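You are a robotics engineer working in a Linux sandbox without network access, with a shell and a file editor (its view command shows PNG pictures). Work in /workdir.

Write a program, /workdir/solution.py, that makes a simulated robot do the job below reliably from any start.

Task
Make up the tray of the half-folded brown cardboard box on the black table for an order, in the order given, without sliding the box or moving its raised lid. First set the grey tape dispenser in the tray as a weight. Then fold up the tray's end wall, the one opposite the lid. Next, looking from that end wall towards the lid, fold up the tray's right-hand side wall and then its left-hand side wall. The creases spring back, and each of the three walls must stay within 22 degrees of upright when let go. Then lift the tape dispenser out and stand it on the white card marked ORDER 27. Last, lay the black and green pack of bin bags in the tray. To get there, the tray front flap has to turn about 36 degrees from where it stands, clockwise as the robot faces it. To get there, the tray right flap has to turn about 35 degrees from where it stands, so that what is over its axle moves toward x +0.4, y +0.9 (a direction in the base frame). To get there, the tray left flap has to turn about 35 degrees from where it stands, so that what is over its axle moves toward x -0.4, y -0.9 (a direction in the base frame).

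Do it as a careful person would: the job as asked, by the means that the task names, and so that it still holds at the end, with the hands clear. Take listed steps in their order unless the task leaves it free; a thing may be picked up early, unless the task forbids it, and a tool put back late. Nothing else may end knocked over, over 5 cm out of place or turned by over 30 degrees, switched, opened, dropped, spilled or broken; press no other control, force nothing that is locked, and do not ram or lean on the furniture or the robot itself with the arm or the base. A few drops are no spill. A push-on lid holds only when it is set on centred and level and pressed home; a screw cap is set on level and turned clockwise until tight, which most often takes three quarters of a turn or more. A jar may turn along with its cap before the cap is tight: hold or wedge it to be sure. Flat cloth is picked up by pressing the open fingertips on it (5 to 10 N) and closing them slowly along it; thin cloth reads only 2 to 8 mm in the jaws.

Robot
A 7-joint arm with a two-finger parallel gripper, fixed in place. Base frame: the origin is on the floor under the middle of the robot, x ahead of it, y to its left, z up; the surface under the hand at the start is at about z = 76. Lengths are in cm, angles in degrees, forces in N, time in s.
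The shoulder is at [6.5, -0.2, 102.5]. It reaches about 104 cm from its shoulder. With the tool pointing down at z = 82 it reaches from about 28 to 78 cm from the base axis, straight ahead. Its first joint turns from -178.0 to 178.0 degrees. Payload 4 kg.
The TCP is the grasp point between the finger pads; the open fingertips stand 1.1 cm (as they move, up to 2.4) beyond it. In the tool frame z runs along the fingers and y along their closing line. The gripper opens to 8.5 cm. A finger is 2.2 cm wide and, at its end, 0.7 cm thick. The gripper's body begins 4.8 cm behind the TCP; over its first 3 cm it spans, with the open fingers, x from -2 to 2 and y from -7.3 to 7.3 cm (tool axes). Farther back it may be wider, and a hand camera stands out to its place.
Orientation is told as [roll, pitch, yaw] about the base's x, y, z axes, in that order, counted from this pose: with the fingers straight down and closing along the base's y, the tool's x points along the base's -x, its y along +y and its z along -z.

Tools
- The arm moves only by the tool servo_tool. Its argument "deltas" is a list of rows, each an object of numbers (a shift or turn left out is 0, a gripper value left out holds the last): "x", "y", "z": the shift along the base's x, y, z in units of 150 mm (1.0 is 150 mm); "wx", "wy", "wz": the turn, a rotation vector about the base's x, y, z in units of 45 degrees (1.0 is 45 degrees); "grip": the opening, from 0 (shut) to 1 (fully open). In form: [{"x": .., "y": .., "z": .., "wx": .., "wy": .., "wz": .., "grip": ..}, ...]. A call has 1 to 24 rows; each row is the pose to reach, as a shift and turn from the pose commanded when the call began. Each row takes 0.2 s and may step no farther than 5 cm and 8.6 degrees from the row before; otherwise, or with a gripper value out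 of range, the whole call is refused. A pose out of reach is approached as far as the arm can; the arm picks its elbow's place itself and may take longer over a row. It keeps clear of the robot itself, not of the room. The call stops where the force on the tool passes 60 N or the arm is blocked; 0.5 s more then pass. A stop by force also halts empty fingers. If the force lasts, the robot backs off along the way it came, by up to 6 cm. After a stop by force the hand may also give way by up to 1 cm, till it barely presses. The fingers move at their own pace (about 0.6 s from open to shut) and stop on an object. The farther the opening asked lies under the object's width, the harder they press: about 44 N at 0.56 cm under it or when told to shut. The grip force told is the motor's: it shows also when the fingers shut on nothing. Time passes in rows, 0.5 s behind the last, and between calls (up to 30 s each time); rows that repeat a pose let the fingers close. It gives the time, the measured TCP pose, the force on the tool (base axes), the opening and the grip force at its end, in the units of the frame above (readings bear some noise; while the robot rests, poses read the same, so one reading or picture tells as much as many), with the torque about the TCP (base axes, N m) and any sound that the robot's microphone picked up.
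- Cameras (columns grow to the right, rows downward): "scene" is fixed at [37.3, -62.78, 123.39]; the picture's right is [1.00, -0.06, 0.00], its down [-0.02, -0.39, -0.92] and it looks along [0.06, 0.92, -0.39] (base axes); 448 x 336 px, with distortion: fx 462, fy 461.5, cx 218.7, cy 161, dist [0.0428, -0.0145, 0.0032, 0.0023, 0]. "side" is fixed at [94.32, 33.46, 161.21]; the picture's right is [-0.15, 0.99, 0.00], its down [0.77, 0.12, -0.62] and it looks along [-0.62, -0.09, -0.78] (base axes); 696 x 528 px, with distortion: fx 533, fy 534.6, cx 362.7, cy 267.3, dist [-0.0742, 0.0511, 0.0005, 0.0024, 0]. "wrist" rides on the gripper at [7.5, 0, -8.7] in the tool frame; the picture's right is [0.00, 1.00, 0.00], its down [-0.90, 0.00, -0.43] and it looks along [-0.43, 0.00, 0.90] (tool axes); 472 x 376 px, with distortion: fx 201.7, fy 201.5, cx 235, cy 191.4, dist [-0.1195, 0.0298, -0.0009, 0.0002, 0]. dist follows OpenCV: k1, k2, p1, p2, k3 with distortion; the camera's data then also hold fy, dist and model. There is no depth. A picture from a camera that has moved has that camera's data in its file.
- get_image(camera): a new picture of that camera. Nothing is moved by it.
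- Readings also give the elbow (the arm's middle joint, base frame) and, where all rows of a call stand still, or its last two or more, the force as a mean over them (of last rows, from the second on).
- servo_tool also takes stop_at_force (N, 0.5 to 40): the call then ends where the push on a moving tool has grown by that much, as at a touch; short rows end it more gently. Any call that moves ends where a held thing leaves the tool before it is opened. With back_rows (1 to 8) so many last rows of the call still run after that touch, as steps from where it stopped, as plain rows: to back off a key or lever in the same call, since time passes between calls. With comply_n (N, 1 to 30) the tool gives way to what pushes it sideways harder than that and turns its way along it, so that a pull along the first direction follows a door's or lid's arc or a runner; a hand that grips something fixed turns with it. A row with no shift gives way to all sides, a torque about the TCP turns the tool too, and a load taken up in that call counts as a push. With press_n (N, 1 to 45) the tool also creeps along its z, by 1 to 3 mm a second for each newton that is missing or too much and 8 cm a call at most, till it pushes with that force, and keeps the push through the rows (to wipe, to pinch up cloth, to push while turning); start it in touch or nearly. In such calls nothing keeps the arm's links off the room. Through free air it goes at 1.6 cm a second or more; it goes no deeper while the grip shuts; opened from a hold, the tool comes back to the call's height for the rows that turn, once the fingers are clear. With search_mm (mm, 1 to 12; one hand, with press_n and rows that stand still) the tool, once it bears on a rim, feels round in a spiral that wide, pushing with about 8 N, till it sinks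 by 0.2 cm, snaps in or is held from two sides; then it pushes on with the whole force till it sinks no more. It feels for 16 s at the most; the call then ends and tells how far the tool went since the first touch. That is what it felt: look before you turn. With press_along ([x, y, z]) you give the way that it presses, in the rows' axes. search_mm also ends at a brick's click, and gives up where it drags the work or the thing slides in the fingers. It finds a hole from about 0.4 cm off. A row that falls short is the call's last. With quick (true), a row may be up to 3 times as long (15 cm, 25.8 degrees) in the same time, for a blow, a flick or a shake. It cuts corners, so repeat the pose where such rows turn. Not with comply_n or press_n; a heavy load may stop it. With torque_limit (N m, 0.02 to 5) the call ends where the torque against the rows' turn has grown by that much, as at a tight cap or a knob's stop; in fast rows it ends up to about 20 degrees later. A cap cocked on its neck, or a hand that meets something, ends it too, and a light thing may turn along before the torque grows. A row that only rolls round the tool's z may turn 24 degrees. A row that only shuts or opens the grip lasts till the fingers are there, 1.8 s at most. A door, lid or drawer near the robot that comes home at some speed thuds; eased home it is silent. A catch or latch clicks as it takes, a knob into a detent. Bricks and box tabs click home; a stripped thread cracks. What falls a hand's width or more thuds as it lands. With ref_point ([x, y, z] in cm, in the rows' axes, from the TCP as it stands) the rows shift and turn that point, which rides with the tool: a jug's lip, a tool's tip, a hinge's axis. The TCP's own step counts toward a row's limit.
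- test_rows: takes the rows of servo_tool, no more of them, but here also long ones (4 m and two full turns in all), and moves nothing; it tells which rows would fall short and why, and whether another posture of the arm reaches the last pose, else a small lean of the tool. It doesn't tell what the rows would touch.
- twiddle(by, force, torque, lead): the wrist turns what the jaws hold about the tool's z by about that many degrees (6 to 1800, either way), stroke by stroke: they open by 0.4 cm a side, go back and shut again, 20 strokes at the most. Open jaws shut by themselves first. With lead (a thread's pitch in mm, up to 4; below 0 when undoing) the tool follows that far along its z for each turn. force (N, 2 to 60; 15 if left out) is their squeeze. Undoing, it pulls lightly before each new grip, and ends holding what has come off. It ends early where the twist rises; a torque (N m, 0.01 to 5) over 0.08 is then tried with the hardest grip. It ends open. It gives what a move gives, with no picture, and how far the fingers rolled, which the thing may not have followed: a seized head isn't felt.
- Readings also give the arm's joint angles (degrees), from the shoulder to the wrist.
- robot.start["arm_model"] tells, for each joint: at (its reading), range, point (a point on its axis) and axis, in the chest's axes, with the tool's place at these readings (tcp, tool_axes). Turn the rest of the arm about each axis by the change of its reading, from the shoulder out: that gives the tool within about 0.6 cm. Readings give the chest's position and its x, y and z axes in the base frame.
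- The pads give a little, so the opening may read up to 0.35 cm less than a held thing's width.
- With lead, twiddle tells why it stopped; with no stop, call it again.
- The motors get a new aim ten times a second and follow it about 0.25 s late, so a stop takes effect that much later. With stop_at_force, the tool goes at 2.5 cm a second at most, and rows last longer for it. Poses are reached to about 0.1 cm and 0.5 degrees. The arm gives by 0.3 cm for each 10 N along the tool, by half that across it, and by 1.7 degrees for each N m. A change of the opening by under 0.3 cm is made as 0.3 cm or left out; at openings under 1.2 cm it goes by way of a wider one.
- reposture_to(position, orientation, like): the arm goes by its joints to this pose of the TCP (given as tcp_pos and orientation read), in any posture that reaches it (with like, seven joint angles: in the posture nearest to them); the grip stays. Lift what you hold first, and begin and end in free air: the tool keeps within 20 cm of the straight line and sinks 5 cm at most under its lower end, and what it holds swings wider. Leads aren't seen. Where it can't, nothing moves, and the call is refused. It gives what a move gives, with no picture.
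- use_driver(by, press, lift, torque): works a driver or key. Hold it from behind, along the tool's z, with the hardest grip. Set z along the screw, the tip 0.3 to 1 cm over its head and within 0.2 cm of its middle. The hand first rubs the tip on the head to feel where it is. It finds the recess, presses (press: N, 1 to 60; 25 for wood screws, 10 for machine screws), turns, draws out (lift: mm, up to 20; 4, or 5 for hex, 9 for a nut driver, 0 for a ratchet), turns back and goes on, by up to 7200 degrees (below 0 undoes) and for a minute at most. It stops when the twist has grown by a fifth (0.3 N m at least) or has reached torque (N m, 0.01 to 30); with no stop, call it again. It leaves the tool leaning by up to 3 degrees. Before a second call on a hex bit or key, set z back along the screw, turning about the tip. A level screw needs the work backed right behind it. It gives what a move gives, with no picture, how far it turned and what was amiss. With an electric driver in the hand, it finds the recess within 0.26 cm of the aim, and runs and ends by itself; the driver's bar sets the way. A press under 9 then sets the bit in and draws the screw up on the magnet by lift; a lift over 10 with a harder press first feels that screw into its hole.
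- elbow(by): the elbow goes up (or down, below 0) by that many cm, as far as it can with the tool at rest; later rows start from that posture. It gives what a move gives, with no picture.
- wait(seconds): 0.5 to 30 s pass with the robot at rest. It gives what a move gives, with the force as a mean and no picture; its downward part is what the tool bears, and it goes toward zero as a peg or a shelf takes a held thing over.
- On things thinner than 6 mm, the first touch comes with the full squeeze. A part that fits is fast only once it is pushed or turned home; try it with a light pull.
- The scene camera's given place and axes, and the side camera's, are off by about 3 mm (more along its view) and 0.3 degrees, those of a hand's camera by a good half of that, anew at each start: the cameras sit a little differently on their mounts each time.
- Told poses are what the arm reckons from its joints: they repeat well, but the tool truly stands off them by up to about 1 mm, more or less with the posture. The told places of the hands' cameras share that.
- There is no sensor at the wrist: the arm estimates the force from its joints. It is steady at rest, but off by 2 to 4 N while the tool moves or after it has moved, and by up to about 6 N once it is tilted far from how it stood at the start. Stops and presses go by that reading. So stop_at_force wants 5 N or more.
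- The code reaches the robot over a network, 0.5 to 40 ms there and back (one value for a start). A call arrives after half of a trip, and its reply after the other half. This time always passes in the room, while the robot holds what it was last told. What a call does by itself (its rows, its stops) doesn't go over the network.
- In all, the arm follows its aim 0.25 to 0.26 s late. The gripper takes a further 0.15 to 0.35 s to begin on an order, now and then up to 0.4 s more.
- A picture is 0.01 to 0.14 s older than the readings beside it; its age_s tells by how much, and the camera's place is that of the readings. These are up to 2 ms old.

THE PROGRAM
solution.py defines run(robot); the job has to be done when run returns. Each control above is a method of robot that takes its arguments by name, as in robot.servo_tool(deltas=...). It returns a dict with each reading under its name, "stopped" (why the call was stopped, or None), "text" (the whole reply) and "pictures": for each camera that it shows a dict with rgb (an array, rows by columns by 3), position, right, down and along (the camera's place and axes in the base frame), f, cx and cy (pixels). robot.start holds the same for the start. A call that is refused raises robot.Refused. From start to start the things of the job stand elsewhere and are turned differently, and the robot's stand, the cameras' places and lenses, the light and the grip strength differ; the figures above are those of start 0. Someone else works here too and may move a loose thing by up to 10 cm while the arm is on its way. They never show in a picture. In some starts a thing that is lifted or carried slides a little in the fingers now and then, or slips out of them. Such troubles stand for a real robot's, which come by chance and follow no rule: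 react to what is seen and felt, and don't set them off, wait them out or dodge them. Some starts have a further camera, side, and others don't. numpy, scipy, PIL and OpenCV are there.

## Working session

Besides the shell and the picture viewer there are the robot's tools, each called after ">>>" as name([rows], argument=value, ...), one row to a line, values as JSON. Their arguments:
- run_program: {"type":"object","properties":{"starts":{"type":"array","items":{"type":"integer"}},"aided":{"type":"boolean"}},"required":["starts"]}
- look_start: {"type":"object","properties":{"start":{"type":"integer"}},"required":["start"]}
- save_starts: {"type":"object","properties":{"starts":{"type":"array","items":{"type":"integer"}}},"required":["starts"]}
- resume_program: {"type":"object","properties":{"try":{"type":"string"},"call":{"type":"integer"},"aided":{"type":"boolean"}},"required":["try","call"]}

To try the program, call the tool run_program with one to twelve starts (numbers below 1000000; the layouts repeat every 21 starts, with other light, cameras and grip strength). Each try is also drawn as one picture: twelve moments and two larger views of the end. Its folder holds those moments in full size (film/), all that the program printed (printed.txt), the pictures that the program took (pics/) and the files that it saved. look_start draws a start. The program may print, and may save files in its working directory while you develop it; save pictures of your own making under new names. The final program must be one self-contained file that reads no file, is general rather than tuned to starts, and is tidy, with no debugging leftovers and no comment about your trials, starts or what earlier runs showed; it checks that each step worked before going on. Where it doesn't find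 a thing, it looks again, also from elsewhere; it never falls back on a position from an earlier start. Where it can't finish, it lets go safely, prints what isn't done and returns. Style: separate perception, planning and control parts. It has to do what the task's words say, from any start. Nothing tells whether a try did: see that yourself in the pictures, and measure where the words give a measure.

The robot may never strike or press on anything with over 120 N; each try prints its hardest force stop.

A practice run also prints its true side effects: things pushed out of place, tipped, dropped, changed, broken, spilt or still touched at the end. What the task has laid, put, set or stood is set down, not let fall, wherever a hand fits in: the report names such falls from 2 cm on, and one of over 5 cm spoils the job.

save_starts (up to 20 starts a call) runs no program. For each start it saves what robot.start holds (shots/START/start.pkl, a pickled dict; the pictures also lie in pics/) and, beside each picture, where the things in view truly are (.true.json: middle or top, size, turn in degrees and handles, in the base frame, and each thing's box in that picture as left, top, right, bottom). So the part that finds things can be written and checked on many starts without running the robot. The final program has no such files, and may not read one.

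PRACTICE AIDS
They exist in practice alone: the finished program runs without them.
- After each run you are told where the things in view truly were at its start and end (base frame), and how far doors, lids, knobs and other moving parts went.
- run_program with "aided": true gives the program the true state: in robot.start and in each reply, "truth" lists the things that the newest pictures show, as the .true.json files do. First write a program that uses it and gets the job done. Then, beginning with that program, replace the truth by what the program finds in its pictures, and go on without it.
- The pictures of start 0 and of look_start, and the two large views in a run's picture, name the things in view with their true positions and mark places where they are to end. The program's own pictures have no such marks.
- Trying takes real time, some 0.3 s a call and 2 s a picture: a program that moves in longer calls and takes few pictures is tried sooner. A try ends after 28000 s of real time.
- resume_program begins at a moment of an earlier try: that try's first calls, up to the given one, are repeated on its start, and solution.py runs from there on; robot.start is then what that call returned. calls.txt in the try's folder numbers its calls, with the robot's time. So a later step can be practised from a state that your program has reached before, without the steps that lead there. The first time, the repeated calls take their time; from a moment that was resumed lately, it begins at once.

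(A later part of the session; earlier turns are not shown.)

>>> run_program(starts=[138,139,140,141,142,143,144,145,146,147,148,149])

```text
start 138: the program ran to its end; ended at 234 s after 111 calls; force stops 0; side effects: none; picture: runs/038_start138/film.png
truly, at the start (base frame, cm): tape dispenser middle [75.0, -4.2, 79.6], turned 45.0 degrees; half-folded box middle [55.1, 19.8, 76.1], turned -25.0 degrees; tray front flap middle [43.1, 25.4, 78.4], turned to 54.0 degrees (shut 90.0, open 0.0); tray right flap middle [49.6, 9.0, 78.4], turned to 55.0 degrees (shut 90.0, open 0.0); tray left flap middle [59.8, 31.1, 78.4], turned to 55.0 degrees (shut 90.0, open 0.0); order card middle [31.1, 38.2, 76.1], turned 45.0 degrees; roll of bin bags middle [33.3, 58.6, 78.6], turned 45.0 degrees; lid right corner tab middle [66.5, 2.5, 100.7], turned to 85.4 degrees (shut 85.0, open 0.0); lid right flap middle [65.2, 1.6, 88.5], turned to 73.0 degrees (shut 73.0, open 0.0); lid front flap middle [71.8, 12.1, 100.0], turned to 74.0 degrees (shut 74.0, open 0.0); lid right back tab middle [63.2, 2.0, 77.6], turned to 87.7 degrees (shut 88.0, open 0.0); tray right corner tab middle [39.5, 15.5, 79.8], turned to 81.0 degrees (shut 90.0, open 0.0); lid top flap middle [72.9, 11.6, 87.4], turned to 82.0 degrees (shut 82.0, open 0.0); lid left corner tab middle [75.7, 22.3, 100.7], turned to 85.4 degrees (shut 85.0, open 0.0); lid back flap middle [68.5, 13.6, 76.1], turned to -0.0 degrees (shut 98.0, open 0.0); lid left flap middle [75.6, 23.8, 88.5], turned to 73.0 degrees (shut 73.0, open 0.0)
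truly, at the end (base frame, cm): tape dispenser middle [31.2, 38.3, 79.8], turned -136.0 degrees; half-folded box middle [55.2, 19.8, 76.1], turned -25.0 degrees; tray front flap middle [44.2, 24.9, 78.9], turned to 81.7 degrees (shut 90.0, open 0.0); tray right flap middle [50.2, 10.3, 78.9], turned to 87.1 degrees (shut 90.0, open 0.0); tray left flap middle [59.2, 29.7, 78.9], turned to 90.1 degrees (shut 90.0, open 0.0); order card middle [31.1, 38.3, 76.1], turned 45.0 degrees; roll of bin bags middle [55.8, 19.5, 78.8], turned -24.0 degrees; lid right corner tab middle [66.5, 2.5, 100.7], turned to 85.4 degrees (shut 85.0, open 0.0); lid front flap middle [71.8, 12.1, 100.0], turned to 74.0 degrees (shut 74.0, open 0.0); lid left corner tab middle [75.7, 22.3, 100.7], turned to 85.4 degrees (shut 85.0, open 0.0); tray right corner tab middle [41.4, 15.8, 79.7], turned to 120.9 degrees (shut 90.0, open 0.0); lid right flap middle [65.2, 1.6, 88.5], turned to 73.0 degrees (shut 73.0, open 0.0); tray left corner tab middle [49.3, 32.9, 79.7], turned to 125.5 degrees (shut 90.0, open 0.0); lid top flap middle [72.9, 11.6, 87.4], turned to 82.0 degrees (shut 82.0, open 0.0); lid left flap middle [75.6, 23.9, 88.5], turned to 73.0 degrees (shut 73.0, open 0.0); lid right back tab middle [63.3, 2.1, 77.6], turned to 87.7 degrees (shut 88.0, open 0.0)
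truly, parts that move: tray front flap turns from 90 (shut) to 0 (open) degrees: 54 at the start, 53.9 to 104 on the way, 81.7 at the end; tray right flap turns from 90 (shut) to 0 (open) degrees: 55 at the start, 54.9 to 105.1 on the way, 87.1 at the end; tray left flap turns from 90 (shut) to 0 (open) degrees: 55 at the start, 54.9 to 107.7 on the way, 90.1 at the end; lid right corner tab turns from 85 (shut) to 0 (open) degrees: 85.4 at the start, 85.4 to 85.4 on the way, 85.4 at the end; lid right flap turns from 73 (shut) to 0 (open) degrees: 73 at the start, 73 to 73 on the way, 73 at the end; lid front flap turns from 74 (shut) to 0 (open) degrees: 74 at the start, 74 to 74 on the way, 74 at the end; lid right back tab turns from 88 (shut) to 0 (open) degrees: 87.7 at the start, 87.7 to 87.7 on the way, 87.7 at the end; tray right corner tab turns from 90 (shut) to 0 (open) degrees: 81 at the start, 81 to 139 on the way, 120.9 at the end
Done.

start 139: the program ran to its end; ended at 230 s after 111 calls; force stops 0; side effects: none; picture: runs/038_start139/film.png
truly, at the start (base frame, cm): tape dispenser middle [67.9, -4.2, 79.6], turned 45.0 degrees; half-folded box middle [48.1, 19.8, 76.1], turned -25.0 degrees; tray front flap middle [36.0, 25.4, 78.4], turned to 54.0 degrees (shut 90.0, open 0.0); tray right flap middle [42.5, 9.0, 78.4], turned to 55.0 degrees (shut 90.0, open 0.0); tray left flap middle [52.8, 31.1, 78.4], turned to 55.0 degrees (shut 90.0, open 0.0); order card middle [24.0, 38.2, 76.1], turned 45.0 degrees; roll of bin bags middle [26.2, 58.6, 78.6], turned 45.0 degrees; takeaway box middle [-2.0, 67.6, 104.6], turned -138.0 degrees; box lid middle [-1.9, 68.4, 100.1], turned to -0.0 degrees (shut 0.0, open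 98.0); box lid middle [-1.7, 67.9, 106.5], turned to -0.0 degrees (shut 0.0, open 98.0); tray left corner tab middle [41.4, 35.1, 79.7], turned to 64.0 degrees (shut 90.0, open 0.0); box lid middle [-2.6, 69.0, 93.6], turned to -0.0 degrees (shut 0.0, open 98.0); box lid middle [-1.9, 68.4, 87.2], turned to -0.0 degrees (shut 0.0, open 98.0); takeaway box middle [-3.8, 69.2, 111.1], turned -139.0 degrees; box lid middle [-3.5, 69.4, 112.9], turned to -0.0 degrees (shut 0.0, open 98.0); tray right corner tab middle [32.4, 15.5, 79.8], turned to 81.0 degrees (shut 90.0, open 0.0)
truly, at the end (base frame, cm): tape dispenser middle [23.7, 37.9, 79.8], turned -134.0 degrees; half-folded box middle [48.1, 19.7, 76.1], turned -25.0 degrees; tray front flap middle [37.1, 24.9, 78.8], turned to 80.0 degrees (shut 90.0, open 0.0); tray right flap middle [43.1, 10.2, 78.9], turned to 85.9 degrees (shut 90.0, open 0.0); tray left flap middle [52.1, 29.5, 78.9], turned to 91.4 degrees (shut 90.0, open 0.0); order card middle [24.0, 38.2, 76.1], turned 45.0 degrees; roll of bin bags middle [48.6, 19.2, 78.8], turned -26.0 degrees; lid front flap middle [64.7, 12.0, 100.0], turned to 74.0 degrees (shut 74.0, open 0.0); lid right corner tab middle [59.4, 2.4, 100.7], turned to 85.4 degrees (shut 85.0, open 0.0); lid left corner tab middle [68.6, 22.2, 100.7], turned to 85.4 degrees (shut 85.0, open 0.0); lid right flap middle [58.2, 1.5, 88.5], turned to 73.0 degrees (shut 73.0, open 0.0); lid top flap middle [65.8, 11.5, 87.4], turned to 82.0 degrees (shut 82.0, open 0.0); tray right corner tab middle [34.2, 15.6, 79.7], turned to 116.5 degrees (shut 90.0, open 0.0); lid left flap middle [68.5, 23.8, 88.5], turned to 73.0 degrees (shut 73.0, open 0.0); tray left corner tab middle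 [42.1, 32.9, 79.7], turned to 125.5 degrees (shut 90.0, open 0.0); lid right back tab middle [56.2, 2.0, 77.6], turned to 87.7 degrees (shut 88.0, open 0.0)
truly, parts that move: tray front flap turns from 90 (shut) to 0 (open) degrees: 54 at the start, 53.9 to 102.2 on the way, 80 at the end; tray right flap turns from 90 (shut) to 0 (open) degrees: 55 at the start, 54.9 to 103.9 on the way, 85.9 at the end; tray left flap turns from 90 (shut) to 0 (open) degrees: 55 at the start, 54.9 to 109 on the way, 91.4 at the end; box lid turns from 0 (shut) to 98 (open) degrees: -0 at the start, -0 to -0 on the way, -0 at the end; box lid turns from 0 (shut) to 98 (open) degrees: -0 at the start, -0 to -0 on the way, -0 at the end; tray left corner tab turns from 90 (shut) to 0 (open) degrees: 64 at the start, 64 to 142.5 on the way, 125.5 at the end; box lid turns from 0 (shut) to 98 (open) degrees: -0 at the start, -0 to -0 on the way, -0 at the end; box lid turns from 0 (shut) to 98 (open) degrees: -0 at the start, -0 to -0 on the way, -0 at the end
Done.

start 140: the program ran to its end; ended at 266 s after 131 calls; force stops 0; side effects: none; picture: runs/038_start140/film.png
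truly, at the start (base frame, cm): tape dispenser middle [64.3, 6.4, 79.6], turned 45.0 degrees; half-folded box middle [44.5, 30.4, 76.1], turned -25.0 degrees; tray front flap middle [32.5, 36.0, 78.4], turned to 54.0 degrees (shut 90.0, open 0.0); tray right flap middle [38.9, 19.6, 78.4], turned to 55.0 degrees (shut 90.0, open 0.0); tray left flap middle [49.3, 41.7, 78.4], turned to 55.0 degrees (shut 90.0, open 0.0); order card middle [20.5, 48.8, 76.1], turned 45.0 degrees; roll of bin bags middle [22.7, 69.2, 78.6], turned 45.0 degrees; lid right corner tab middle [55.9, 13.1, 100.7], turned to 85.4 degrees (shut 85.0, open 0.0); lid right flap middle [54.6, 12.2, 88.5], turned to 73.0 degrees (shut 73.0, open 0.0); lid front flap middle [61.2, 22.6, 100.0], turned to 74.0 degrees (shut 74.0, open 0.0); lid right back tab middle [52.6, 12.6, 77.6], turned to 87.7 degrees (shut 88.0, open 0.0); lid top flap middle [62.3, 22.1, 87.4], turned to 82.0 degrees (shut 82.0, open 0.0); lid back flap middle [57.9, 24.2, 76.1], turned to -0.0 degrees (shut 98.0, open 0.0); lid left corner tab middle [65.1, 32.9, 100.7], turned to 85.4 degrees (shut 85.0, open 0.0); tray right corner tab middle [28.8, 26.1, 79.8], turned to 81.0 degrees (shut 90.0, open 0.0); lid left flap middle [65.0, 34.4, 88.5], turned to 73.0 degrees (shut 73.0, open 0.0)
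truly, at the end (base frame, cm): tape dispenser middle [20.4, 48.8, 79.8], turned 45.0 degrees; half-folded box middle [44.5, 30.4, 76.1], turned -25.0 degrees; tray front flap middle [33.5, 35.5, 78.8], turned to 78.2 degrees (shut 90.0, open 0.0); tray right flap middle [39.5, 20.8, 78.9], turned to 86.9 degrees (shut 90.0, open 0.0); tray left flap middle [48.6, 40.3, 78.9], turned to 88.3 degrees (shut 90.0, open 0.0); order card middle [20.5, 48.8, 76.1], turned 45.0 degrees; roll of bin bags middle [45.4, 30.0, 78.8], turned -25.0 degrees; lid right corner tab middle [55.9, 13.1, 100.7], turned to 85.4 degrees (shut 85.0, open 0.0); lid front flap middle [61.2, 22.6, 100.0], turned to 74.0 degrees (shut 74.0, open 0.0); lid left corner tab middle [65.1, 32.8, 100.7], turned to 85.4 degrees (shut 85.0, open 0.0); lid right flap middle [54.6, 12.1, 88.5], turned to 73.0 degrees (shut 73.0, open 0.0); tray right corner tab middle [30.6, 26.3, 79.8], turned to 116.2 degrees (shut 90.0, open 0.0); lid top flap middle [62.3, 22.1, 87.4], turned to 82.0 degrees (shut 82.0, open 0.0); lid left flap middle [65.0, 34.4, 88.5], turned to 73.0 degrees (shut 73.0, open 0.0); tray left corner tab middle [38.6, 43.7, 79.8], turned to 118.1 degrees (shut 90.0, open 0.0); lid right back tab middle [52.6, 12.6, 77.6], turned to 87.7 degrees (shut 88.0, open 0.0)
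truly, parts that move: tray front flap turns from 90 (shut) to 0 (open) degrees: 54 at the start, 53.9 to 99.4 on the way, 78.2 at the end; tray right flap turns from 90 (shut) to 0 (open) degrees: 55 at the start, 54.9 to 104.8 on the way, 86.9 at the end; tray left flap turns from 90 (shut) to 0 (open) degrees: 55 at the start, 54.9 to 106.1 on the way, 88.3 at the end; lid right corner tab turns from 85 (shut) to 0 (open) degrees: 85.4 at the start, 85.4 to 85.4 on the way, 85.4 at the end; lid right flap turns from 73 (shut) to 0 (open) degrees: 73 at the start, 73 to 73 on the way, 73 at the end; lid front flap turns from 74 (shut) to 0 (open) degrees: 74 at the start, 74 to 74 on the way, 74 at the end; lid right back tab turns from 88 (shut) to 0 (open) degrees: 87.7 at the start, 87.7 to 87.7 on the way, 87.7 at the end; lid top flap turns from 82 (shut) to 0 (open) degrees: 82 at the start, 82 to 82 on the way, 82 at the end
Trying again: the pack of bin bags is not where it was.
Done.

start 141: the program ran to its end; ended at 263 s after 126 calls; force stops 0; side effects: none; picture: runs/038_start141/film.png
truly, at the start (base frame, cm): tape dispenser middle [67.9, -4.2, 79.6], turned 45.0 degrees; half-folded box middle [48.1, 19.8, 76.1], turned -25.0 degrees; tray front flap middle [36.0, 25.4, 78.4], turned to 54.0 degrees (shut 90.0, open 0.0); tray right flap middle [42.5, 9.0, 78.4], turned to 55.0 degrees (shut 90.0, open 0.0); tray left flap middle [52.8, 31.1, 78.4], turned to 55.0 degrees (shut 90.0, open 0.0); order card middle [24.0, 38.2, 76.1], turned 45.0 degrees; roll of bin bags middle [26.2, 58.6, 78.6], turned 45.0 degrees; tray left corner tab middle [41.4, 35.1, 79.7], turned to 64.0 degrees (shut 90.0, open 0.0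); tray right corner tab middle [32.4, 15.5, 79.8], turned to 81.0 degrees (shut 90.0, open 0.0); lid left corner tab middle [68.6, 22.3, 100.7], turned to 85.4 degrees (shut 85.0, open 0.0); lid front flap middle [64.7, 12.1, 100.0], turned to 74.0 degrees (shut 74.0, open 0.0); lid right corner tab middle [59.4, 2.5, 100.7], turned to 85.4 degrees (shut 85.0, open 0.0); kitchen roll pack middle [63.2, 56.6, 106.0], turned -46.0 degrees; lid left flap middle [68.5, 23.8, 88.5], turned to 73.0 degrees (shut 73.0, open 0.0); lid right flap middle [58.1, 1.6, 88.5], turned to 73.0 degrees (shut 73.0, open 0.0); lid top flap middle [65.8, 11.6, 87.4], turned to 82.0 degrees (shut 82.0, open 0.0)
truly, at the end (base frame, cm): tape dispenser middle [24.0, 38.1, 79.8], turned -135.0 degrees; half-folded box middle [48.1, 19.8, 76.1], turned -25.0 degrees; tray front flap middle [37.0, 24.9, 78.8], turned to 79.6 degrees (shut 90.0, open 0.0); tray right flap middle [43.1, 10.3, 78.9], turned to 87.4 degrees (shut 90.0, open 0.0); tray left flap middle [52.1, 29.7, 78.9], turned to 88.0 degrees (shut 90.0, open 0.0); order card middle [24.0, 38.3, 76.1], turned 45.0 degrees; roll of bin bags middle [48.4, 19.6, 78.8], turned -25.0 degrees; lid front flap middle [64.7, 12.0, 100.0], turned to 74.0 degrees (shut 74.0, open 0.0); lid right corner tab middle [59.4, 2.5, 100.7], turned to 85.4 degrees (shut 85.0, open 0.0); lid left corner tab middle [68.6, 22.3, 100.7], turned to 85.4 degrees (shut 85.0, open 0.0); lid right flap middle [58.1, 1.6, 88.5], turned to 73.0 degrees (shut 73.0, open 0.0); lid top flap middle [65.8, 11.5, 87.4], turned to 82.0 degrees (shut 82.0, open 0.0); tray right corner tab middle [34.2, 15.7, 79.7], turned to 118.7 degrees (shut 90.0, open 0.0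); lid left flap middle [68.5, 23.8, 88.5], turned to 73.0 degrees (shut 73.0, open 0.0); tray left corner tab middle [42.2, 33.0, 79.7], turned to 119.6 degrees (shut 90.0, open 0.0); lid right back tab middle [56.2, 2.0, 77.6], turned to 87.7 degrees (shut 88.0, open 0.0)
truly, parts that move: tray front flap turns from 90 (shut) to 0 (open) degrees: 54 at the start, 53.9 to 101.6 on the way, 79.6 at the end; tray right flap turns from 90 (shut) to 0 (open) degrees: 55 at the start, 54.9 to 105.2 on the way, 87.4 at the end; tray left flap turns from 90 (shut) to 0 (open) degrees: 55 at the start, 54.9 to 105.6 on the way, 88 at the end; tray left corner tab turns from 90 (shut) to 0 (open) degrees: 64 at the start, 64 to 136.4 on the way, 119.6 at the end; tray right corner tab turns from 90 (shut) to 0 (open) degrees: 81 at the start, 81 to 136.6 on the way, 118.7 at the end; lid left corner tab turns from 85 (shut) to 0 (open) degrees: 85.4 at the start, 85.4 to 85.4 on the way, 85.4 at the end; lid front flap turns from 74 (shut) to 0 (open) degrees: 74 at the start, 74 to 74 on the way, 74 at the end; lid right corner tab turns from 85 (shut) to 0 (open) degrees: 85.4 at the start, 85.4 to 85.4 on the way, 85.4 at the end
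Trying again: the thing slipped out of the fingers.
Done.

start 142: the program ran to its end; ended at 246 s after 113 calls; force stops 0; side effects: none; picture: runs/038_start142/film.png
truly, at the start (base frame, cm): tape dispenser middle [75.0, 2.9, 79.6], turned 45.0 degrees; half-folded box middle [55.1, 26.9, 76.1], turned -25.0 degrees; tray front flap middle [43.1, 32.5, 78.4], turned to 54.0 degrees (shut 90.0, open 0.0); tray right flap middle [49.5, 16.1, 78.4], turned to 55.0 degrees (shut 90.0, open 0.0); tray left flap middle [59.8, 38.1, 78.4], turned to 55.0 degrees (shut 90.0, open 0.0); order card middle [31.1, 45.3, 76.1], turned 45.0 degrees; roll of bin bags middle [33.3, 65.7, 78.6], turned 45.0 degrees; tray right corner tab middle [39.4, 22.6, 79.8], turned to 81.0 degrees (shut 90.0, open 0.0); tray left corner tab middle [48.4, 42.1, 79.7], turned to 64.0 degrees (shut 90.0, open 0.0); box lid middle [5.4, 75.0, 106.5], turned to -0.0 degrees (shut 0.0, open 98.0); takeaway box middle [5.1, 74.7, 104.6], turned -138.0 degrees; box lid middle [5.2, 75.5, 100.1], turned to -0.0 degrees (shut 0.0, open 98.0); takeaway box middle [4.9, 75.2, 98.2], turned -139.0 degrees; box lid middle [4.5, 76.0, 93.6], turned to -0.0 degrees (shut 0.0, open 98.0); takeaway box middle [3.3, 76.3, 111.1], turned -139.0 degrees; box lid middle [5.2, 75.5, 87.2], turned to -0.0 degrees (shut 0.0, open 98.0)
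truly, at the end (base frame, cm): tape dispenser middle [30.8, 44.8, 79.8], turned -135.0 degrees; half-folded box middle [55.1, 26.8, 76.1], turned -25.0 degrees; tray front flap middle [44.0, 32.0, 78.8], turned to 78.4 degrees (shut 90.0, open 0.0); tray right flap middle [50.2, 17.3, 78.9], turned to 87.9 degrees (shut 90.0, open 0.0); tray left flap middle [59.1, 36.6, 78.9], turned to 90.6 degrees (shut 90.0, open 0.0); order card middle [31.1, 45.3, 76.1], turned 45.0 degrees; roll of bin bags middle [55.0, 26.6, 78.8], turned -25.0 degrees; lid right corner tab middle [66.5, 9.6, 100.7], turned to 85.4 degrees (shut 85.0, open 0.0); lid front flap middle [71.8, 19.1, 100.0], turned to 74.0 degrees (shut 74.0, open 0.0); tray right corner tab middle [41.1, 22.8, 79.8], turned to 118.5 degrees (shut 90.0, open 0.0); lid right flap middle [65.2, 8.6, 88.5], turned to 73.0 degrees (shut 73.0, open 0.0); lid left corner tab middle [75.6, 29.3, 100.7], turned to 85.4 degrees (shut 85.0, open 0.0); tray left corner tab middle [49.1, 40.1, 79.7], turned to 122.1 degrees (shut 90.0, open 0.0); lid top flap middle [72.8, 18.6, 87.4], turned to 82.0 degrees (shut 82.0, open 0.0); lid left flap middle [75.5, 30.9, 88.5], turned to 73.0 degrees (shut 73.0, open 0.0); lid right back tab middle [63.2, 9.1, 77.6], turned to 87.7 degrees (shut 88.0, open 0.0)
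truly, parts that move: tray front flap turns from 90 (shut) to 0 (open) degrees: 54 at the start, 53.9 to 100.4 on the way, 78.4 at the end; tray right flap turns from 90 (shut) to 0 (open) degrees: 55 at the start, 54.9 to 105.1 on the way, 87.9 at the end; tray left flap turns from 90 (shut) to 0 (open) degrees: 55 at the start, 54.9 to 108.1 on the way, 90.6 at the end; tray right corner tab turns from 90 (shut) to 0 (open) degrees: 81 at the start, 81 to 134.3 on the way, 118.5 at the end; tray left corner tab turns from 90 (shut) to 0 (open) degrees: 64 at the start, 64 to 139 on the way, 122.1 at the end; box lid turns from 0 (shut) to 98 (open) degrees: -0 at the start, -0 to -0 on the way, -0 at the end; box lid turns from 0 (shut) to 98 (open) degrees: -0 at the start, -0 to -0 on the way, -0 at the end; box lid turns from 0 (shut) to 98 (open) degrees: -0 at the start, -0 to -0 on the way, -0 at the end
Done.

start 143: the program ran to its end; ended at 229 s after 112 calls; force stops 0; side effects: none; picture: runs/038_start143/film.png
truly, at the start (base frame, cm): tape dispenser middle [60.8, 2.9, 79.6], turned 45.0 degrees; half-folded box middle [41.0, 26.9, 76.1], turned -25.0 degrees; tray front flap middle [29.0, 32.5, 78.4], turned to 54.0 degrees (shut 90.0, open 0.0); tray right flap middle [35.4, 16.0, 78.4], turned to 55.0 degrees (shut 90.0, open 0.0); tray left flap middle [45.7, 38.1, 78.4], turned to 55.0 degrees (shut 90.0, open 0.0); order card middle [17.0, 45.3, 76.1], turned 45.0 degrees; roll of bin bags middle [19.1, 65.7, 78.6], turned 45.0 degrees; tray right corner tab middle [25.3, 22.6, 79.8], turned to 81.0 degrees (shut 90.0, open 0.0); tray left corner tab middle [34.3, 42.1, 79.7], turned to 64.0 degrees (shut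 90.0, open 0.0); box lid middle [-8.8, 75.0, 106.5], turned to -0.0 degrees (shut 0.0, open 98.0); takeaway box middle [-9.0, 74.7, 104.6], turned -138.0 degrees; box lid middle [-9.0, 75.5, 100.1], turned to -0.0 degrees (shut 0.0, open 98.0); takeaway box middle [-9.3, 75.2, 98.2], turned -139.0 degrees; box lid middle [-10.6, 76.5, 112.9], turned to -0.0 degrees (shut 0.0, open 98.0); takeaway box middle [-10.9, 76.3, 111.1], turned -139.0 degrees; box lid middle [-9.7, 76.0, 93.6], turned to -0.0 degrees (shut 0.0, open 98.0)
truly, at the end (base frame, cm): tape dispenser middle [17.0, 45.5, 79.8], turned 44.0 degrees; half-folded box middle [41.0, 26.9, 76.1], turned -25.0 degrees; tray front flap middle [30.0, 32.0, 78.8], turned to 79.4 degrees (shut 90.0, open 0.0); tray right flap middle [36.1, 17.4, 78.9], turned to 88.7 degrees (shut 90.0, open 0.0); tray left flap middle [45.1, 36.8, 78.9], turned to 88.5 degrees (shut 90.0, open 0.0); order card middle [16.9, 45.3, 76.1], turned 45.0 degrees; roll of bin bags middle [41.1, 27.0, 78.8], turned -26.0 degrees; lid front flap middle [57.7, 19.1, 100.0], turned to 74.0 degrees (shut 74.0, open 0.0); lid right corner tab middle [52.3, 9.6, 100.7], turned to 85.4 degrees (shut 85.0, open 0.0); lid left corner tab middle [61.5, 29.4, 100.7], turned to 85.4 degrees (shut 85.0, open 0.0); lid right flap middle [51.1, 8.7, 88.5], turned to 73.0 degrees (shut 73.0, open 0.0); lid top flap middle [58.7, 18.6, 87.4], turned to 82.0 degrees (shut 82.0, open 0.0); lid left flap middle [61.4, 30.9, 88.5], turned to 73.0 degrees (shut 73.0, open 0.0); tray right corner tab middle [27.1, 22.9, 79.7], turned to 120.5 degrees (shut 90.0, open 0.0); tray left corner tab middle [35.1, 40.1, 79.7], turned to 120.1 degrees (shut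 90.0, open 0.0); lid back flap middle [54.4, 20.7, 76.1], turned to -0.0 degrees (shut 98.0, open 0.0)
truly, parts that move: tray front flap turns from 90 (shut) to 0 (open) degrees: 54 at the start, 53.9 to 101.7 on the way, 79.4 at the end; tray right flap turns from 90 (shut) to 0 (open) degrees: 55 at the start, 54.9 to 106.6 on the way, 88.7 at the end; tray left flap turns from 90 (shut) to 0 (open) degrees: 55 at the start, 54.9 to 106.1 on the way, 88.5 at the end; tray right corner tab turns from 90 (shut) to 0 (open) degrees: 81 at the start, 81 to 138.5 on the way, 120.5 at the end; tray left corner tab turns from 90 (shut) to 0 (open) degrees: 64 at the start, 64 to 137.6 on the way, 120.1 at the end; box lid turns from 0 (shut) to 98 (open) degrees: -0 at the start, -0 to -0 on the way, -0 at the end; box lid turns from 0 (shut) to 98 (open) degrees: -0 at the start, -0 to -0 on the way, -0 at the end; box lid turns from 0 (shut) to 98 (open) degrees: -0 at the start, -0 to -0 on the way, -0 at the end
Done.

start 144: the program ran to its end; ended at 244 s after 112 calls; force stops 0; side effects: none; picture: runs/038_start144/film.png
truly, at the start (base frame, cm): tape dispenser middle [75.0, 2.9, 79.6], turned 45.0 degrees; half-folded box middle [55.1, 26.9, 76.1], turned -25.0 degrees; tray front flap middle [43.1, 32.5, 78.4], turned to 54.0 degrees (shut 90.0, open 0.0); tray right flap middle [49.5, 16.1, 78.4], turned to 55.0 degrees (shut 90.0, open 0.0); tray left flap middle [59.8, 38.1, 78.4], turned to 55.0 degrees (shut 90.0, open 0.0); order card middle [31.1, 45.3, 76.1], turned 45.0 degrees; roll of bin bags middle [33.3, 65.7, 78.6], turned 45.0 degrees; lid right corner tab middle [66.5, 9.6, 100.7], turned to 85.4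 degrees (shut 85.0, open 0.0); lid right flap middle [65.2, 8.7, 88.5], turned to 73.0 degrees (shut 73.0, open 0.0); lid right back tab middle [63.2, 9.1, 77.6], turned to 87.7 degrees (shut 88.0, open 0.0); lid front flap middle [71.8, 19.1, 100.0], turned to 74.0 degrees (shut 74.0, open 0.0); lid top flap middle [72.9, 18.6, 87.4], turned to 82.0 degrees (shut 82.0, open 0.0); tray right corner tab middle [39.4, 22.6, 79.8], turned to 81.0 degrees (shut 90.0, open 0.0); lid back flap middle [68.5, 20.7, 76.1], turned to -0.0 degrees (shut 98.0, open 0.0); lid left corner tab middle [75.7, 29.4, 100.7], turned to 85.4 degrees (shut 85.0, open 0.0); lid left flap middle [75.6, 30.9, 88.5], turned to 73.0 degrees (shut 73.0, open 0.0)
truly, at the end (base frame, cm): tape dispenser middle [31.2, 45.3, 79.8], turned -135.0 degrees; half-folded box middle [55.2, 26.9, 76.1], turned -25.0 degrees; tray front flap middle [44.2, 32.0, 78.8], turned to 80.1 degrees (shut 90.0, open 0.0); tray right flap middle [50.2, 17.5, 78.9], turned to 88.6 degrees (shut 90.0, open 0.0); tray left flap middle [59.2, 36.8, 78.9], turned to 88.2 degrees (shut 90.0, open 0.0); order card middle [31.1, 45.3, 76.1], turned 45.0 degrees; roll of bin bags middle [55.7, 26.8, 78.8], turned -25.0 degrees; lid right corner tab middle [66.5, 9.6, 100.7], turned to 85.4 degrees (shut 85.0, open 0.0); lid front flap middle [71.8, 19.2, 100.0], turned to 74.0 degrees (shut 74.0, open 0.0); tray right corner tab middle [41.3, 22.9, 79.7], turned to 121.3 degrees (shut 90.0, open 0.0); lid right flap middle [65.2, 8.7, 88.5], turned to 73.0 degrees (shut 73.0, open 0.0); lid left corner tab middle [75.7, 29.4, 100.7], turned to 85.4 degrees (shut 85.0, open 0.0); tray left corner tab middle [49.3, 40.1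, 79.7], turned to 120.6 degrees (shut 90.0, open 0.0); lid top flap middle [72.9, 18.7, 87.4], turned to 82.0 degrees (shut 82.0, open 0.0); lid left flap middle [75.6, 30.9, 88.5], turned to 73.0 degrees (shut 73.0, open 0.0); lid right back tab middle [63.2, 9.1, 77.6], turned to 87.7 degrees (shut 88.0, open 0.0)
truly, parts that move: tray front flap turns from 90 (shut) to 0 (open) degrees: 54 at the start, 53.9 to 102.4 on the way, 80.1 at the end; tray right flap turns from 90 (shut) to 0 (open) degrees: 55 at the start, 54.9 to 106.5 on the way, 88.6 at the end; tray left flap turns from 90 (shut) to 0 (open) degrees: 55 at the start, 54.9 to 105.9 on the way, 88.2 at the end; lid right corner tab turns from 85 (shut) to 0 (open) degrees: 85.4 at the start, 85.4 to 85.4 on the way, 85.4 at the end; lid right flap turns from 73 (shut) to 0 (open) degrees: 73 at the start, 73 to 73 on the way, 73 at the end; lid right back tab turns from 88 (shut) to 0 (open) degrees: 87.7 at the start, 87.7 to 87.7 on the way, 87.7 at the end; lid front flap turns from 74 (shut) to 0 (open) degrees: 74 at the start, 74 to 74 on the way, 74 at the end; lid top flap turns from 82 (shut) to 0 (open) degrees: 82 at the start, 82 to 82 on the way, 82 at the end
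Done.

start 145: the program ran to its end; ended at 231 s after 111 calls; force stops 0; side effects: none; picture: runs/038_start145/film.png
truly, at the start (base frame, cm): tape dispenser middle [71.4, -0.7, 79.6], turned 45.0 degrees; half-folded box middle [51.6, 23.4, 76.1], turned -25.0 degrees; tray front flap middle [39.6, 29.0, 78.4], turned to 54.0 degrees (shut 90.0, open 0.0); tray right flap middle [46.0, 12.5, 78.4], turned to 55.0 degrees (shut 90.0, open 0.0); tray left flap middle [56.3, 34.6, 78.4], turned to 55.0 degrees (shut 90.0, open 0.0); order card middle [27.6, 41.7, 76.1], turned 45.0 degrees; roll of bin bags middle [29.7, 62.2, 78.6], turned 45.0 degrees; box lid middle [1.9, 71.4, 106.5], turned to -0.0 degrees (shut 0.0, open 98.0); takeaway box middle [1.6, 71.2, 104.6], turned -138.0 degrees; box lid middle [1.7, 71.9, 100.1], turned to -0.0 degrees (shut 0.0, open 98.0); takeaway box middle [-0.3, 72.7, 111.1], turned -139.0 degrees; box lid middle [0.0, 73.0, 112.9], turned to -0.0 degrees (shut 0.0, open 98.0); box lid middle [0.9, 72.5, 93.6], turned to -0.0 degrees (shut 0.0, open 98.0); takeaway box middle [-0.7, 73.3, 117.5], turned -138.0 degrees; box lid middle [-0.4, 73.6, 119.4], turned to -0.0 degrees (shut 0.0, open 98.0); box lid middle [1.6, 71.9, 87.2], turned to -0.0 degrees (shut 0.0, open 98.0)
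truly, at the end (base frame, cm): tape dispenser middle [27.5, 41.7, 79.8], turned -135.0 degrees; half-folded box middle [51.6, 23.4, 76.1], turned -25.0 degrees; tray front flap middle [40.6, 28.5, 78.8], turned to 79.7 degrees (shut 90.0, open 0.0); tray right flap middle [46.7, 13.9, 78.9], turned to 88.4 degrees (shut 90.0, open 0.0); tray left flap middle [55.7, 33.3, 78.9], turned to 88.3 degrees (shut 90.0, open 0.0); order card middle [27.6, 41.8, 76.1], turned 45.0 degrees; roll of bin bags middle [51.6, 23.2, 78.8], turned -25.0 degrees; lid right corner tab middle [62.9, 6.1, 100.7], turned to 85.4 degrees (shut 85.0, open 0.0); lid front flap middle [68.3, 15.6, 100.0], turned to 74.0 degrees (shut 74.0, open 0.0); lid left corner tab middle [72.1, 25.8, 100.7], turned to 85.4 degrees (shut 85.0, open 0.0); tray right corner tab middle [37.7, 19.3, 79.7], turned to 119.6 degrees (shut 90.0, open 0.0); lid right flap middle [61.7, 5.1, 88.5], turned to 73.0 degrees (shut 73.0, open 0.0); lid top flap middle [69.3, 15.1, 87.4], turned to 82.0 degrees (shut 82.0, open 0.0); tray left corner tab middle [45.7, 36.6, 79.7], turned to 120.1 degrees (shut 90.0, open 0.0); lid left flap middle [72.0, 27.4, 88.5], turned to 73.0 degrees (shut 73.0, open 0.0); lid right back tab middle [59.7, 5.6, 77.6], turned to 87.7 degrees (shut 88.0, open 0.0)
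truly, parts that move: tray front flap turns from 90 (shut) to 0 (open) degrees: 54 at the start, 53.9 to 101.9 on the way, 79.7 at the end; tray right flap turns from 90 (shut) to 0 (open) degrees: 55 at the start, 54.9 to 106.3 on the way, 88.4 at the end; tray left flap turns from 90 (shut) to 0 (open) degrees: 55 at the start, 54.9 to 105.9 on the way, 88.3 at the end; box lid turns from 0 (shut) to 98 (open) degrees: -0 at the start, -0 to -0 on the way, -0 at the end; box lid turns from 0 (shut) to 98 (open) degrees: -0 at the start, -0 to -0 on the way, -0 at the end; box lid turns from 0 (shut) to 98 (open) degrees: -0 at the start, -0 to -0 on the way, -0 at the end; box lid turns from 0 (shut) to 98 (open) degrees: -0 at the start, -0 to -0 on the way, -0 at the end; box lid turns from 0 (shut) to 98 (open) degrees: -0 at the start, -0 to -0 on the way, -0 at the end
Done.

start 146: the program ran to its end; ended at 274 s after 125 calls; force stops 0; side effects: none; picture: runs/038_start146/film.png
truly, at the start (base frame, cm): tape dispenser middle [75.0, 2.8, 79.6], turned 45.0 degrees; half-folded box middle [55.2, 26.9, 76.1], turned -25.0 degrees; tray front flap middle [43.1, 32.5, 78.4], turned to 54.0 degrees (shut 90.0, open 0.0); tray right flap middle [49.6, 16.0, 78.4], turned to 55.0 degrees (shut 90.0, open 0.0); tray left flap middle [59.9, 38.1, 78.4], turned to 55.0 degrees (shut 90.0, open 0.0); order card middle [31.1, 45.3, 76.1], turned 45.0 degrees; roll of bin bags middle [33.3, 65.7, 78.6], turned 45.0 degrees; lid right corner tab middle [66.5, 9.6, 100.7], turned to 85.4 degrees (shut 85.0, open 0.0); lid right flap middle [65.2, 8.6, 88.5], turned to 73.0 degrees (shut 73.0, open 0.0); lid front flap middle [71.8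, 19.1, 100.0], turned to 74.0 degrees (shut 74.0, open 0.0); tray right corner tab middle [39.5, 22.6, 79.8], turned to 81.0 degrees (shut 90.0, open 0.0); lid top flap middle [72.9, 18.6, 87.4], turned to 82.0 degrees (shut 82.0, open 0.0); lid right back tab middle [63.2, 9.1, 77.6], turned to 87.7 degrees (shut 88.0, open 0.0); lid left corner tab middle [75.7, 29.3, 100.7], turned to 85.4 degrees (shut 85.0, open 0.0); lid back flap middle [68.5, 20.6, 76.1], turned to -0.0 degrees (shut 98.0, open 0.0); lid left flap middle [75.6, 30.9, 88.5], turned to 73.0 degrees (shut 73.0, open 0.0)
truly, at the end (base frame, cm): tape dispenser middle [30.9, 45.1, 79.8], turned -135.0 degrees; half-folded box middle [55.1, 26.8, 76.1], turned -25.0 degrees; tray front flap middle [44.1, 31.9, 78.8], turned to 79.1 degrees (shut 90.0, open 0.0); tray right flap middle [50.2, 17.3, 78.9], turned to 87.9 degrees (shut 90.0, open 0.0); tray left flap middle [59.2, 36.7, 78.9], turned to 88.4 degrees (shut 90.0, open 0.0); order card middle [31.1, 45.3, 76.1], turned 45.0 degrees; roll of bin bags middle [55.4, 26.6, 78.8], turned -26.0 degrees; lid right corner tab middle [66.5, 9.5, 100.7], turned to 85.4 degrees (shut 85.0, open 0.0); lid front flap middle [71.8, 19.1, 100.0], turned to 74.0 degrees (shut 74.0, open 0.0); tray right corner tab middle [41.2, 22.8, 79.7], turned to 119.3 degrees (shut 90.0, open 0.0); lid right flap middle [65.2, 8.6, 88.5], turned to 73.0 degrees (shut 73.0, open 0.0); lid left corner tab middle [75.6, 29.3, 100.7], turned to 85.4 degrees (shut 85.0, open 0.0); tray left corner tab middle [49.2, 40.1, 79.7], turned to 119.4 degrees (shut 90.0, open 0.0); lid top flap middle [72.8, 18.6, 87.4], turned to 82.0 degrees (shut 82.0, open 0.0); lid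 left flap middle [75.5, 30.8, 88.5], turned to 73.0 degrees (shut 73.0, open 0.0); lid right back tab middle [63.2, 9.0, 77.6], turned to 87.7 degrees (shut 88.0, open 0.0)
truly, parts that move: tray front flap turns from 90 (shut) to 0 (open) degrees: 54 at the start, 53.9 to 101.2 on the way, 79.1 at the end; tray right flap turns from 90 (shut) to 0 (open) degrees: 55 at the start, 54.9 to 105.9 on the way, 87.9 at the end; tray left flap turns from 90 (shut) to 0 (open) degrees: 55 at the start, 54.9 to 106.2 on the way, 88.4 at the end; lid right corner tab turns from 85 (shut) to 0 (open) degrees: 85.4 at the start, 85.4 to 85.4 on the way, 85.4 at the end; lid right flap turns from 73 (shut) to 0 (open) degrees: 73 at the start, 73 to 73 on the way, 73 at the end; lid front flap turns from 74 (shut) to 0 (open) degrees: 74 at the start, 74 to 74 on the way, 74 at the end; tray right corner tab turns from 90 (shut) to 0 (open) degrees: 81 at the start, 81 to 137.4 on the way, 119.3 at the end; lid top flap turns from 82 (shut) to 0 (open) degrees: 82 at the start, 82 to 82 on the way, 82 at the end
Trying again: the pack of bin bags is not where it was.
Done.

start 147: the program ran to its end; ended at 229 s after 112 calls; force stops 0; side effects: none; picture: runs/038_start147/film.png
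truly, at the start (base frame, cm): tape dispenser middle [64.3, -0.7, 79.6], turned 45.0 degrees; half-folded box middle [44.5, 23.4, 76.1], turned -25.0 degrees; tray front flap middle [32.5, 29.0, 78.4], turned to 54.0 degrees (shut 90.0, open 0.0); tray right flap middle [38.9, 12.5, 78.4], turned to 55.0 degrees (shut 90.0, open 0.0); tray left flap middle [49.2, 34.6, 78.4], turned to 55.0 degrees (shut 90.0, open 0.0); order card middle [20.5, 41.7, 76.1], turned 45.0 degrees; roll of bin bags middle [22.7, 62.2, 78.6], turned 45.0 degrees; tray left corner tab middle [37.8, 38.6, 79.7], turned to 64.0 degrees (shut 90.0, open 0.0); tray right corner tab middle [28.8, 19.0, 79.8], turned to 81.0 degrees (shut 90.0, open 0.0); box lid middle [-5.2, 71.4, 106.5], turned to -0.0 degrees (shut 0.0, open 98.0); takeaway box middle [-5.5, 71.2, 104.6], turned -138.0 degrees; box lid middle [-5.4, 71.9, 100.1], turned to -0.0 degrees (shut 0.0, open 98.0); kitchen roll pack middle [59.7, 60.1, 106.0], turned -46.0 degrees; takeaway box middle [-5.7, 71.7, 98.2], turned -139.0 degrees; takeaway box middle [-7.3, 72.7, 111.1], turned -139.0 degrees; box lid middle [-7.1, 73.0, 112.9], turned to -0.0 degrees (shut 0.0, open 98.0)
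truly, at the end (base frame, cm): tape dispenser middle [20.4, 41.7, 79.8], turned 46.0 degrees; half-folded box middle [44.5, 23.3, 76.1], turned -25.0 degrees; tray front flap middle [33.4, 28.5, 78.8], turned to 77.9 degrees (shut 90.0, open 0.0); tray right flap middle [39.5, 13.7, 78.9], turned to 85.0 degrees (shut 90.0, open 0.0); tray left flap middle [48.5, 33.0, 78.9], turned to 91.4 degrees (shut 90.0, open 0.0); order card middle [20.6, 41.8, 76.1], turned 45.0 degrees; roll of bin bags middle [44.7, 22.9, 78.8], turned -25.0 degrees; lid front flap middle [61.2, 15.5, 100.0], turned to 74.0 degrees (shut 74.0, open 0.0); lid right corner tab middle [55.8, 6.0, 100.7], turned to 85.4 degrees (shut 85.0, open 0.0); lid left corner tab middle [65.0, 25.7, 100.7], turned to 85.4 degrees (shut 85.0, open 0.0); lid right flap middle [54.6, 5.1, 88.5], turned to 73.0 degrees (shut 73.0, open 0.0); lid top flap middle [62.2, 15.0, 87.4], turned to 82.0 degrees (shut 82.0, open 0.0); lid left flap middle [64.9, 27.3, 88.5], turned to 73.0 degrees (shut 73.0, open 0.0); tray right corner tab middle [30.5, 19.1, 79.8], turned to 112.8 degrees (shut 90.0, open 0.0); tray left corner tab middle [38.5, 36.5, 79.7], turned to 122.8 degrees (shut 90.0, open 0.0); lid back flap middle [57.9, 17.0, 76.1], turned to -0.0 degrees (shut 98.0, open 0.0)
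truly, parts that move: tray front flap turns from 90 (shut) to 0 (open) degrees: 54 at the start, 53.9 to 100.2 on the way, 77.9 at the end; tray right flap turns from 90 (shut) to 0 (open) degrees: 55 at the start, 54.9 to 103 on the way, 85 at the end; tray left flap turns from 90 (shut) to 0 (open) degrees: 55 at the start, 54.9 to 109.2 on the way, 91.4 at the end; tray left corner tab turns from 90 (shut) to 0 (open) degrees: 64 at the start, 64 to 140.8 on the way, 122.8 at the end; tray right corner tab turns from 90 (shut) to 0 (open) degrees: 81 at the start, -0.1 to 130.8 on the way, 112.8 at the end; box lid turns from 0 (shut) to 98 (open) degrees: -0 at the start, -0 to -0 on the way, -0 at the end; box lid turns from 0 (shut) to 98 (open) degrees: -0 at the start, -0 to -0 on the way, -0 at the end; box lid turns from 0 (shut) to 98 (open) degrees: -0 at the start, -0 to -0 on the way, -0 at the end
Done.

start 148: the program ran to its end; ended at 262 s after 124 calls; force stops 0; side effects: none; picture: runs/038_start148/film.png
truly, at the start (base frame, cm): tape dispenser middle [75.0, 2.8, 79.6], turned 45.0 degrees; half-folded box middle [55.2, 26.9, 76.1], turned -25.0 degrees; tray front flap middle [43.1, 32.5, 78.4], turned to 54.0 degrees (shut 90.0, open 0.0); tray right flap middle [49.6, 16.0, 78.4], turned to 55.0 degrees (shut 90.0, open 0.0); tray left flap middle [59.9, 38.1, 78.4], turned to 55.0 degrees (shut 90.0, open 0.0); order card middle [31.1, 45.3, 76.1], turned 45.0 degrees; roll of bin bags middle [33.3, 65.7, 78.6], turned 45.0 degrees; lid right corner tab middle [66.5, 9.6, 100.7], turned to 85.4 degrees (shut 85.0, open 0.0); lid right flap middle [65.2, 8.6, 88.5], turned to 73.0 degrees (shut 73.0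, open 0.0); lid right back tab middle [63.2, 9.1, 77.6], turned to 87.7 degrees (shut 88.0, open 0.0); lid front flap middle [71.8, 19.1, 100.0], turned to 74.0 degrees (shut 74.0, open 0.0); tray right corner tab middle [39.5, 22.6, 79.8], turned to 81.0 degrees (shut 90.0, open 0.0); lid top flap middle [72.9, 18.6, 87.4], turned to 82.0 degrees (shut 82.0, open 0.0); lid back flap middle [68.5, 20.6, 76.1], turned to -0.0 degrees (shut 98.0, open 0.0); lid left corner tab middle [75.7, 29.3, 100.7], turned to 85.4 degrees (shut 85.0, open 0.0)
truly, at the end (base frame, cm): tape dispenser middle [31.0, 45.3, 79.8], turned -134.0 degrees; half-folded box middle [55.2, 26.9, 76.1], turned -25.0 degrees; tray front flap middle [44.1, 32.0, 78.8], turned to 79.3 degrees (shut 90.0, open 0.0); tray right flap middle [50.2, 17.4, 78.9], turned to 88.0 degrees (shut 90.0, open 0.0); tray left flap middle [59.2, 36.8, 78.9], turned to 87.9 degrees (shut 90.0, open 0.0); order card middle [31.1, 45.3, 76.1], turned 45.0 degrees; roll of bin bags middle [55.4, 26.9, 78.8], turned -25.0 degrees; lid right corner tab middle [66.5, 9.6, 100.7], turned to 85.4 degrees (shut 85.0, open 0.0); lid front flap middle [71.8, 19.1, 100.0], turned to 74.0 degrees (shut 74.0, open 0.0); tray right corner tab middle [41.2, 22.9, 79.7], turned to 119.3 degrees (shut 90.0, open 0.0); lid right flap middle [65.2, 8.6, 88.5], turned to 73.0 degrees (shut 73.0, open 0.0); lid left corner tab middle [75.7, 29.3, 100.7], turned to 85.4 degrees (shut 85.0, open 0.0); tray left corner tab middle [49.3, 40.1, 79.7], turned to 119.0 degrees (shut 90.0, open 0.0); lid top flap middle [72.9, 18.6, 87.4], turned to 82.0 degrees (shut 82.0, open 0.0); lid left flap middle [75.6, 30.9, 88.5], turned to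 73.0 degrees (shut 73.0, open 0.0); lid right back tab middle [63.2, 9.1, 77.6], turned to 87.7 degrees (shut 88.0, open 0.0)
truly, parts that move: tray front flap turns from 90 (shut) to 0 (open) degrees: 54 at the start, 53.9 to 101.4 on the way, 79.3 at the end; tray right flap turns from 90 (shut) to 0 (open) degrees: 55 at the start, 54.9 to 105.9 on the way, 88 at the end; tray left flap turns from 90 (shut) to 0 (open) degrees: 55 at the start, 54.9 to 105.7 on the way, 87.9 at the end; lid right corner tab turns from 85 (shut) to 0 (open) degrees: 85.4 at the start, 85.4 to 85.4 on the way, 85.4 at the end; lid right flap turns from 73 (shut) to 0 (open) degrees: 73 at the start, 73 to 73 on the way, 73 at the end; lid right back tab turns from 88 (shut) to 0 (open) degrees: 87.7 at the start, 87.7 to 87.7 on the way, 87.7 at the end; lid front flap turns from 74 (shut) to 0 (open) degrees: 74 at the start, 74 to 74 on the way, 74 at the end; tray right corner tab turns from 90 (shut) to 0 (open) degrees: 81 at the start, 81 to 137.4 on the way, 119.3 at the end
Trying again: the tape dispenser is not where it was.
Done.

start 149: the program ran to its end; ended at 226 s after 112 calls; force stops 0; side effects: none; picture: runs/038_start149/film.png
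truly, at the start (base frame, cm): tape dispenser middle [64.3, 6.4, 79.6], turned 45.0 degrees; half-folded box middle [44.5, 30.4, 76.1], turned -25.0 degrees; tray front flap middle [32.5, 36.0, 78.4], turned to 54.0 degrees (shut 90.0, open 0.0); tray right flap middle [38.9, 19.6, 78.4], turned to 55.0 degrees (shut 90.0, open 0.0); tray left flap middle [49.2, 41.7, 78.4], turned to 55.0 degrees (shut 90.0, open 0.0); order card middle [20.5, 48.8, 76.1], turned 45.0 degrees; roll of bin bags middle [22.7, 69.2, 78.6], turned 45.0 degrees; tray right corner tab middle [28.8, 26.1, 79.8], turned to 81.0 degrees (shut 90.0, open 0.0); tray left corner tab middle [37.8, 45.7, 79.7], turned to 64.0 degrees (shut 90.0, open 0.0); box lid middle [-5.2, 78.5, 106.5], turned to -0.0 degrees (shut 0.0, open 98.0); takeaway box middle [-5.5, 78.2, 104.6], turned -138.0 degrees; box lid middle [-5.4, 79.0, 100.1], turned to -0.0 degrees (shut 0.0, open 98.0); takeaway box middle [-5.7, 78.7, 98.2], turned -139.0 degrees; box lid middle [-6.1, 79.6, 93.6], turned to -0.0 degrees (shut 0.0, open 98.0); box lid middle [-5.4, 79.0, 87.2], turned to -0.0 degrees (shut 0.0, open 98.0); takeaway box middle [-6.4, 79.3, 91.8], turned -138.0 degrees
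truly, at the end (base frame, cm): tape dispenser middle [20.4, 48.6, 79.8], turned 46.0 degrees; half-folded box middle [44.5, 30.4, 76.1], turned -25.0 degrees; tray front flap middle [33.6, 35.5, 78.9], turned to 81.1 degrees (shut 90.0, open 0.0); tray right flap middle [39.5, 20.8, 78.9], turned to 86.4 degrees (shut 90.0, open 0.0); tray left flap middle [48.5, 40.2, 78.9], turned to 90.4 degrees (shut 90.0, open 0.0); order card middle [20.5, 48.8, 76.1], turned 45.0 degrees; roll of bin bags middle [44.9, 30.0, 78.8], turned -25.0 degrees; lid right corner tab middle [55.8, 13.1, 100.7], turned to 85.4 degrees (shut 85.0, open 0.0); lid front flap middle [61.2, 22.6, 100.0], turned to 74.0 degrees (shut 74.0, open 0.0); lid left corner tab middle [65.1, 32.9, 100.7], turned to 85.4 degrees (shut 85.0, open 0.0); lid right flap middle [54.6, 12.2, 88.5], turned to 73.0 degrees (shut 73.0, open 0.0); tray right corner tab middle [30.7, 26.3, 79.7], turned to 118.9 degrees (shut 90.0, open 0.0); lid top flap middle [62.2, 22.1, 87.4], turned to 82.0 degrees (shut 82.0, open 0.0); lid left flap middle [65.0, 34.4, 88.5], turned to 73.0 degrees (shut 73.0, open 0.0); tray left corner tab middle [38.6, 43.5, 79.7], turned to 125.4 degrees (shut 90.0, open 0.0); lid right back tab middle [52.6, 12.6, 77.6], turned to 87.7 degrees (shut 88.0, open 0.0)
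truly, parts that move: tray front flap turns from 90 (shut) to 0 (open) degrees: 54 at the start, 53.9 to 103.4 on the way, 81.1 at the end; tray right flap turns from 90 (shut) to 0 (open) degrees: 55 at the start, 54.9 to 104.4 on the way, 86.4 at the end; tray left flap turns from 90 (shut) to 0 (open) degrees: 55 at the start, 54.9 to 108.1 on the way, 90.4 at the end; tray right corner tab turns from 90 (shut) to 0 (open) degrees: 81 at the start, -0.1 to 137 on the way, 118.9 at the end; tray left corner tab turns from 90 (shut) to 0 (open) degrees: 64 at the start, 64 to 142.9 on the way, 125.4 at the end; box lid turns from 0 (shut) to 98 (open) degrees: -0 at the start, -0 to -0 on the way, -0 at the end; box lid turns from 0 (shut) to 98 (open) degrees: -0 at the start, -0 to -0 on the way, -0 at the end; box lid turns from 0 (shut) to 98 (open) degrees: -0 at the start, -0 to -0 on the way, -0 at the end
Done.
```

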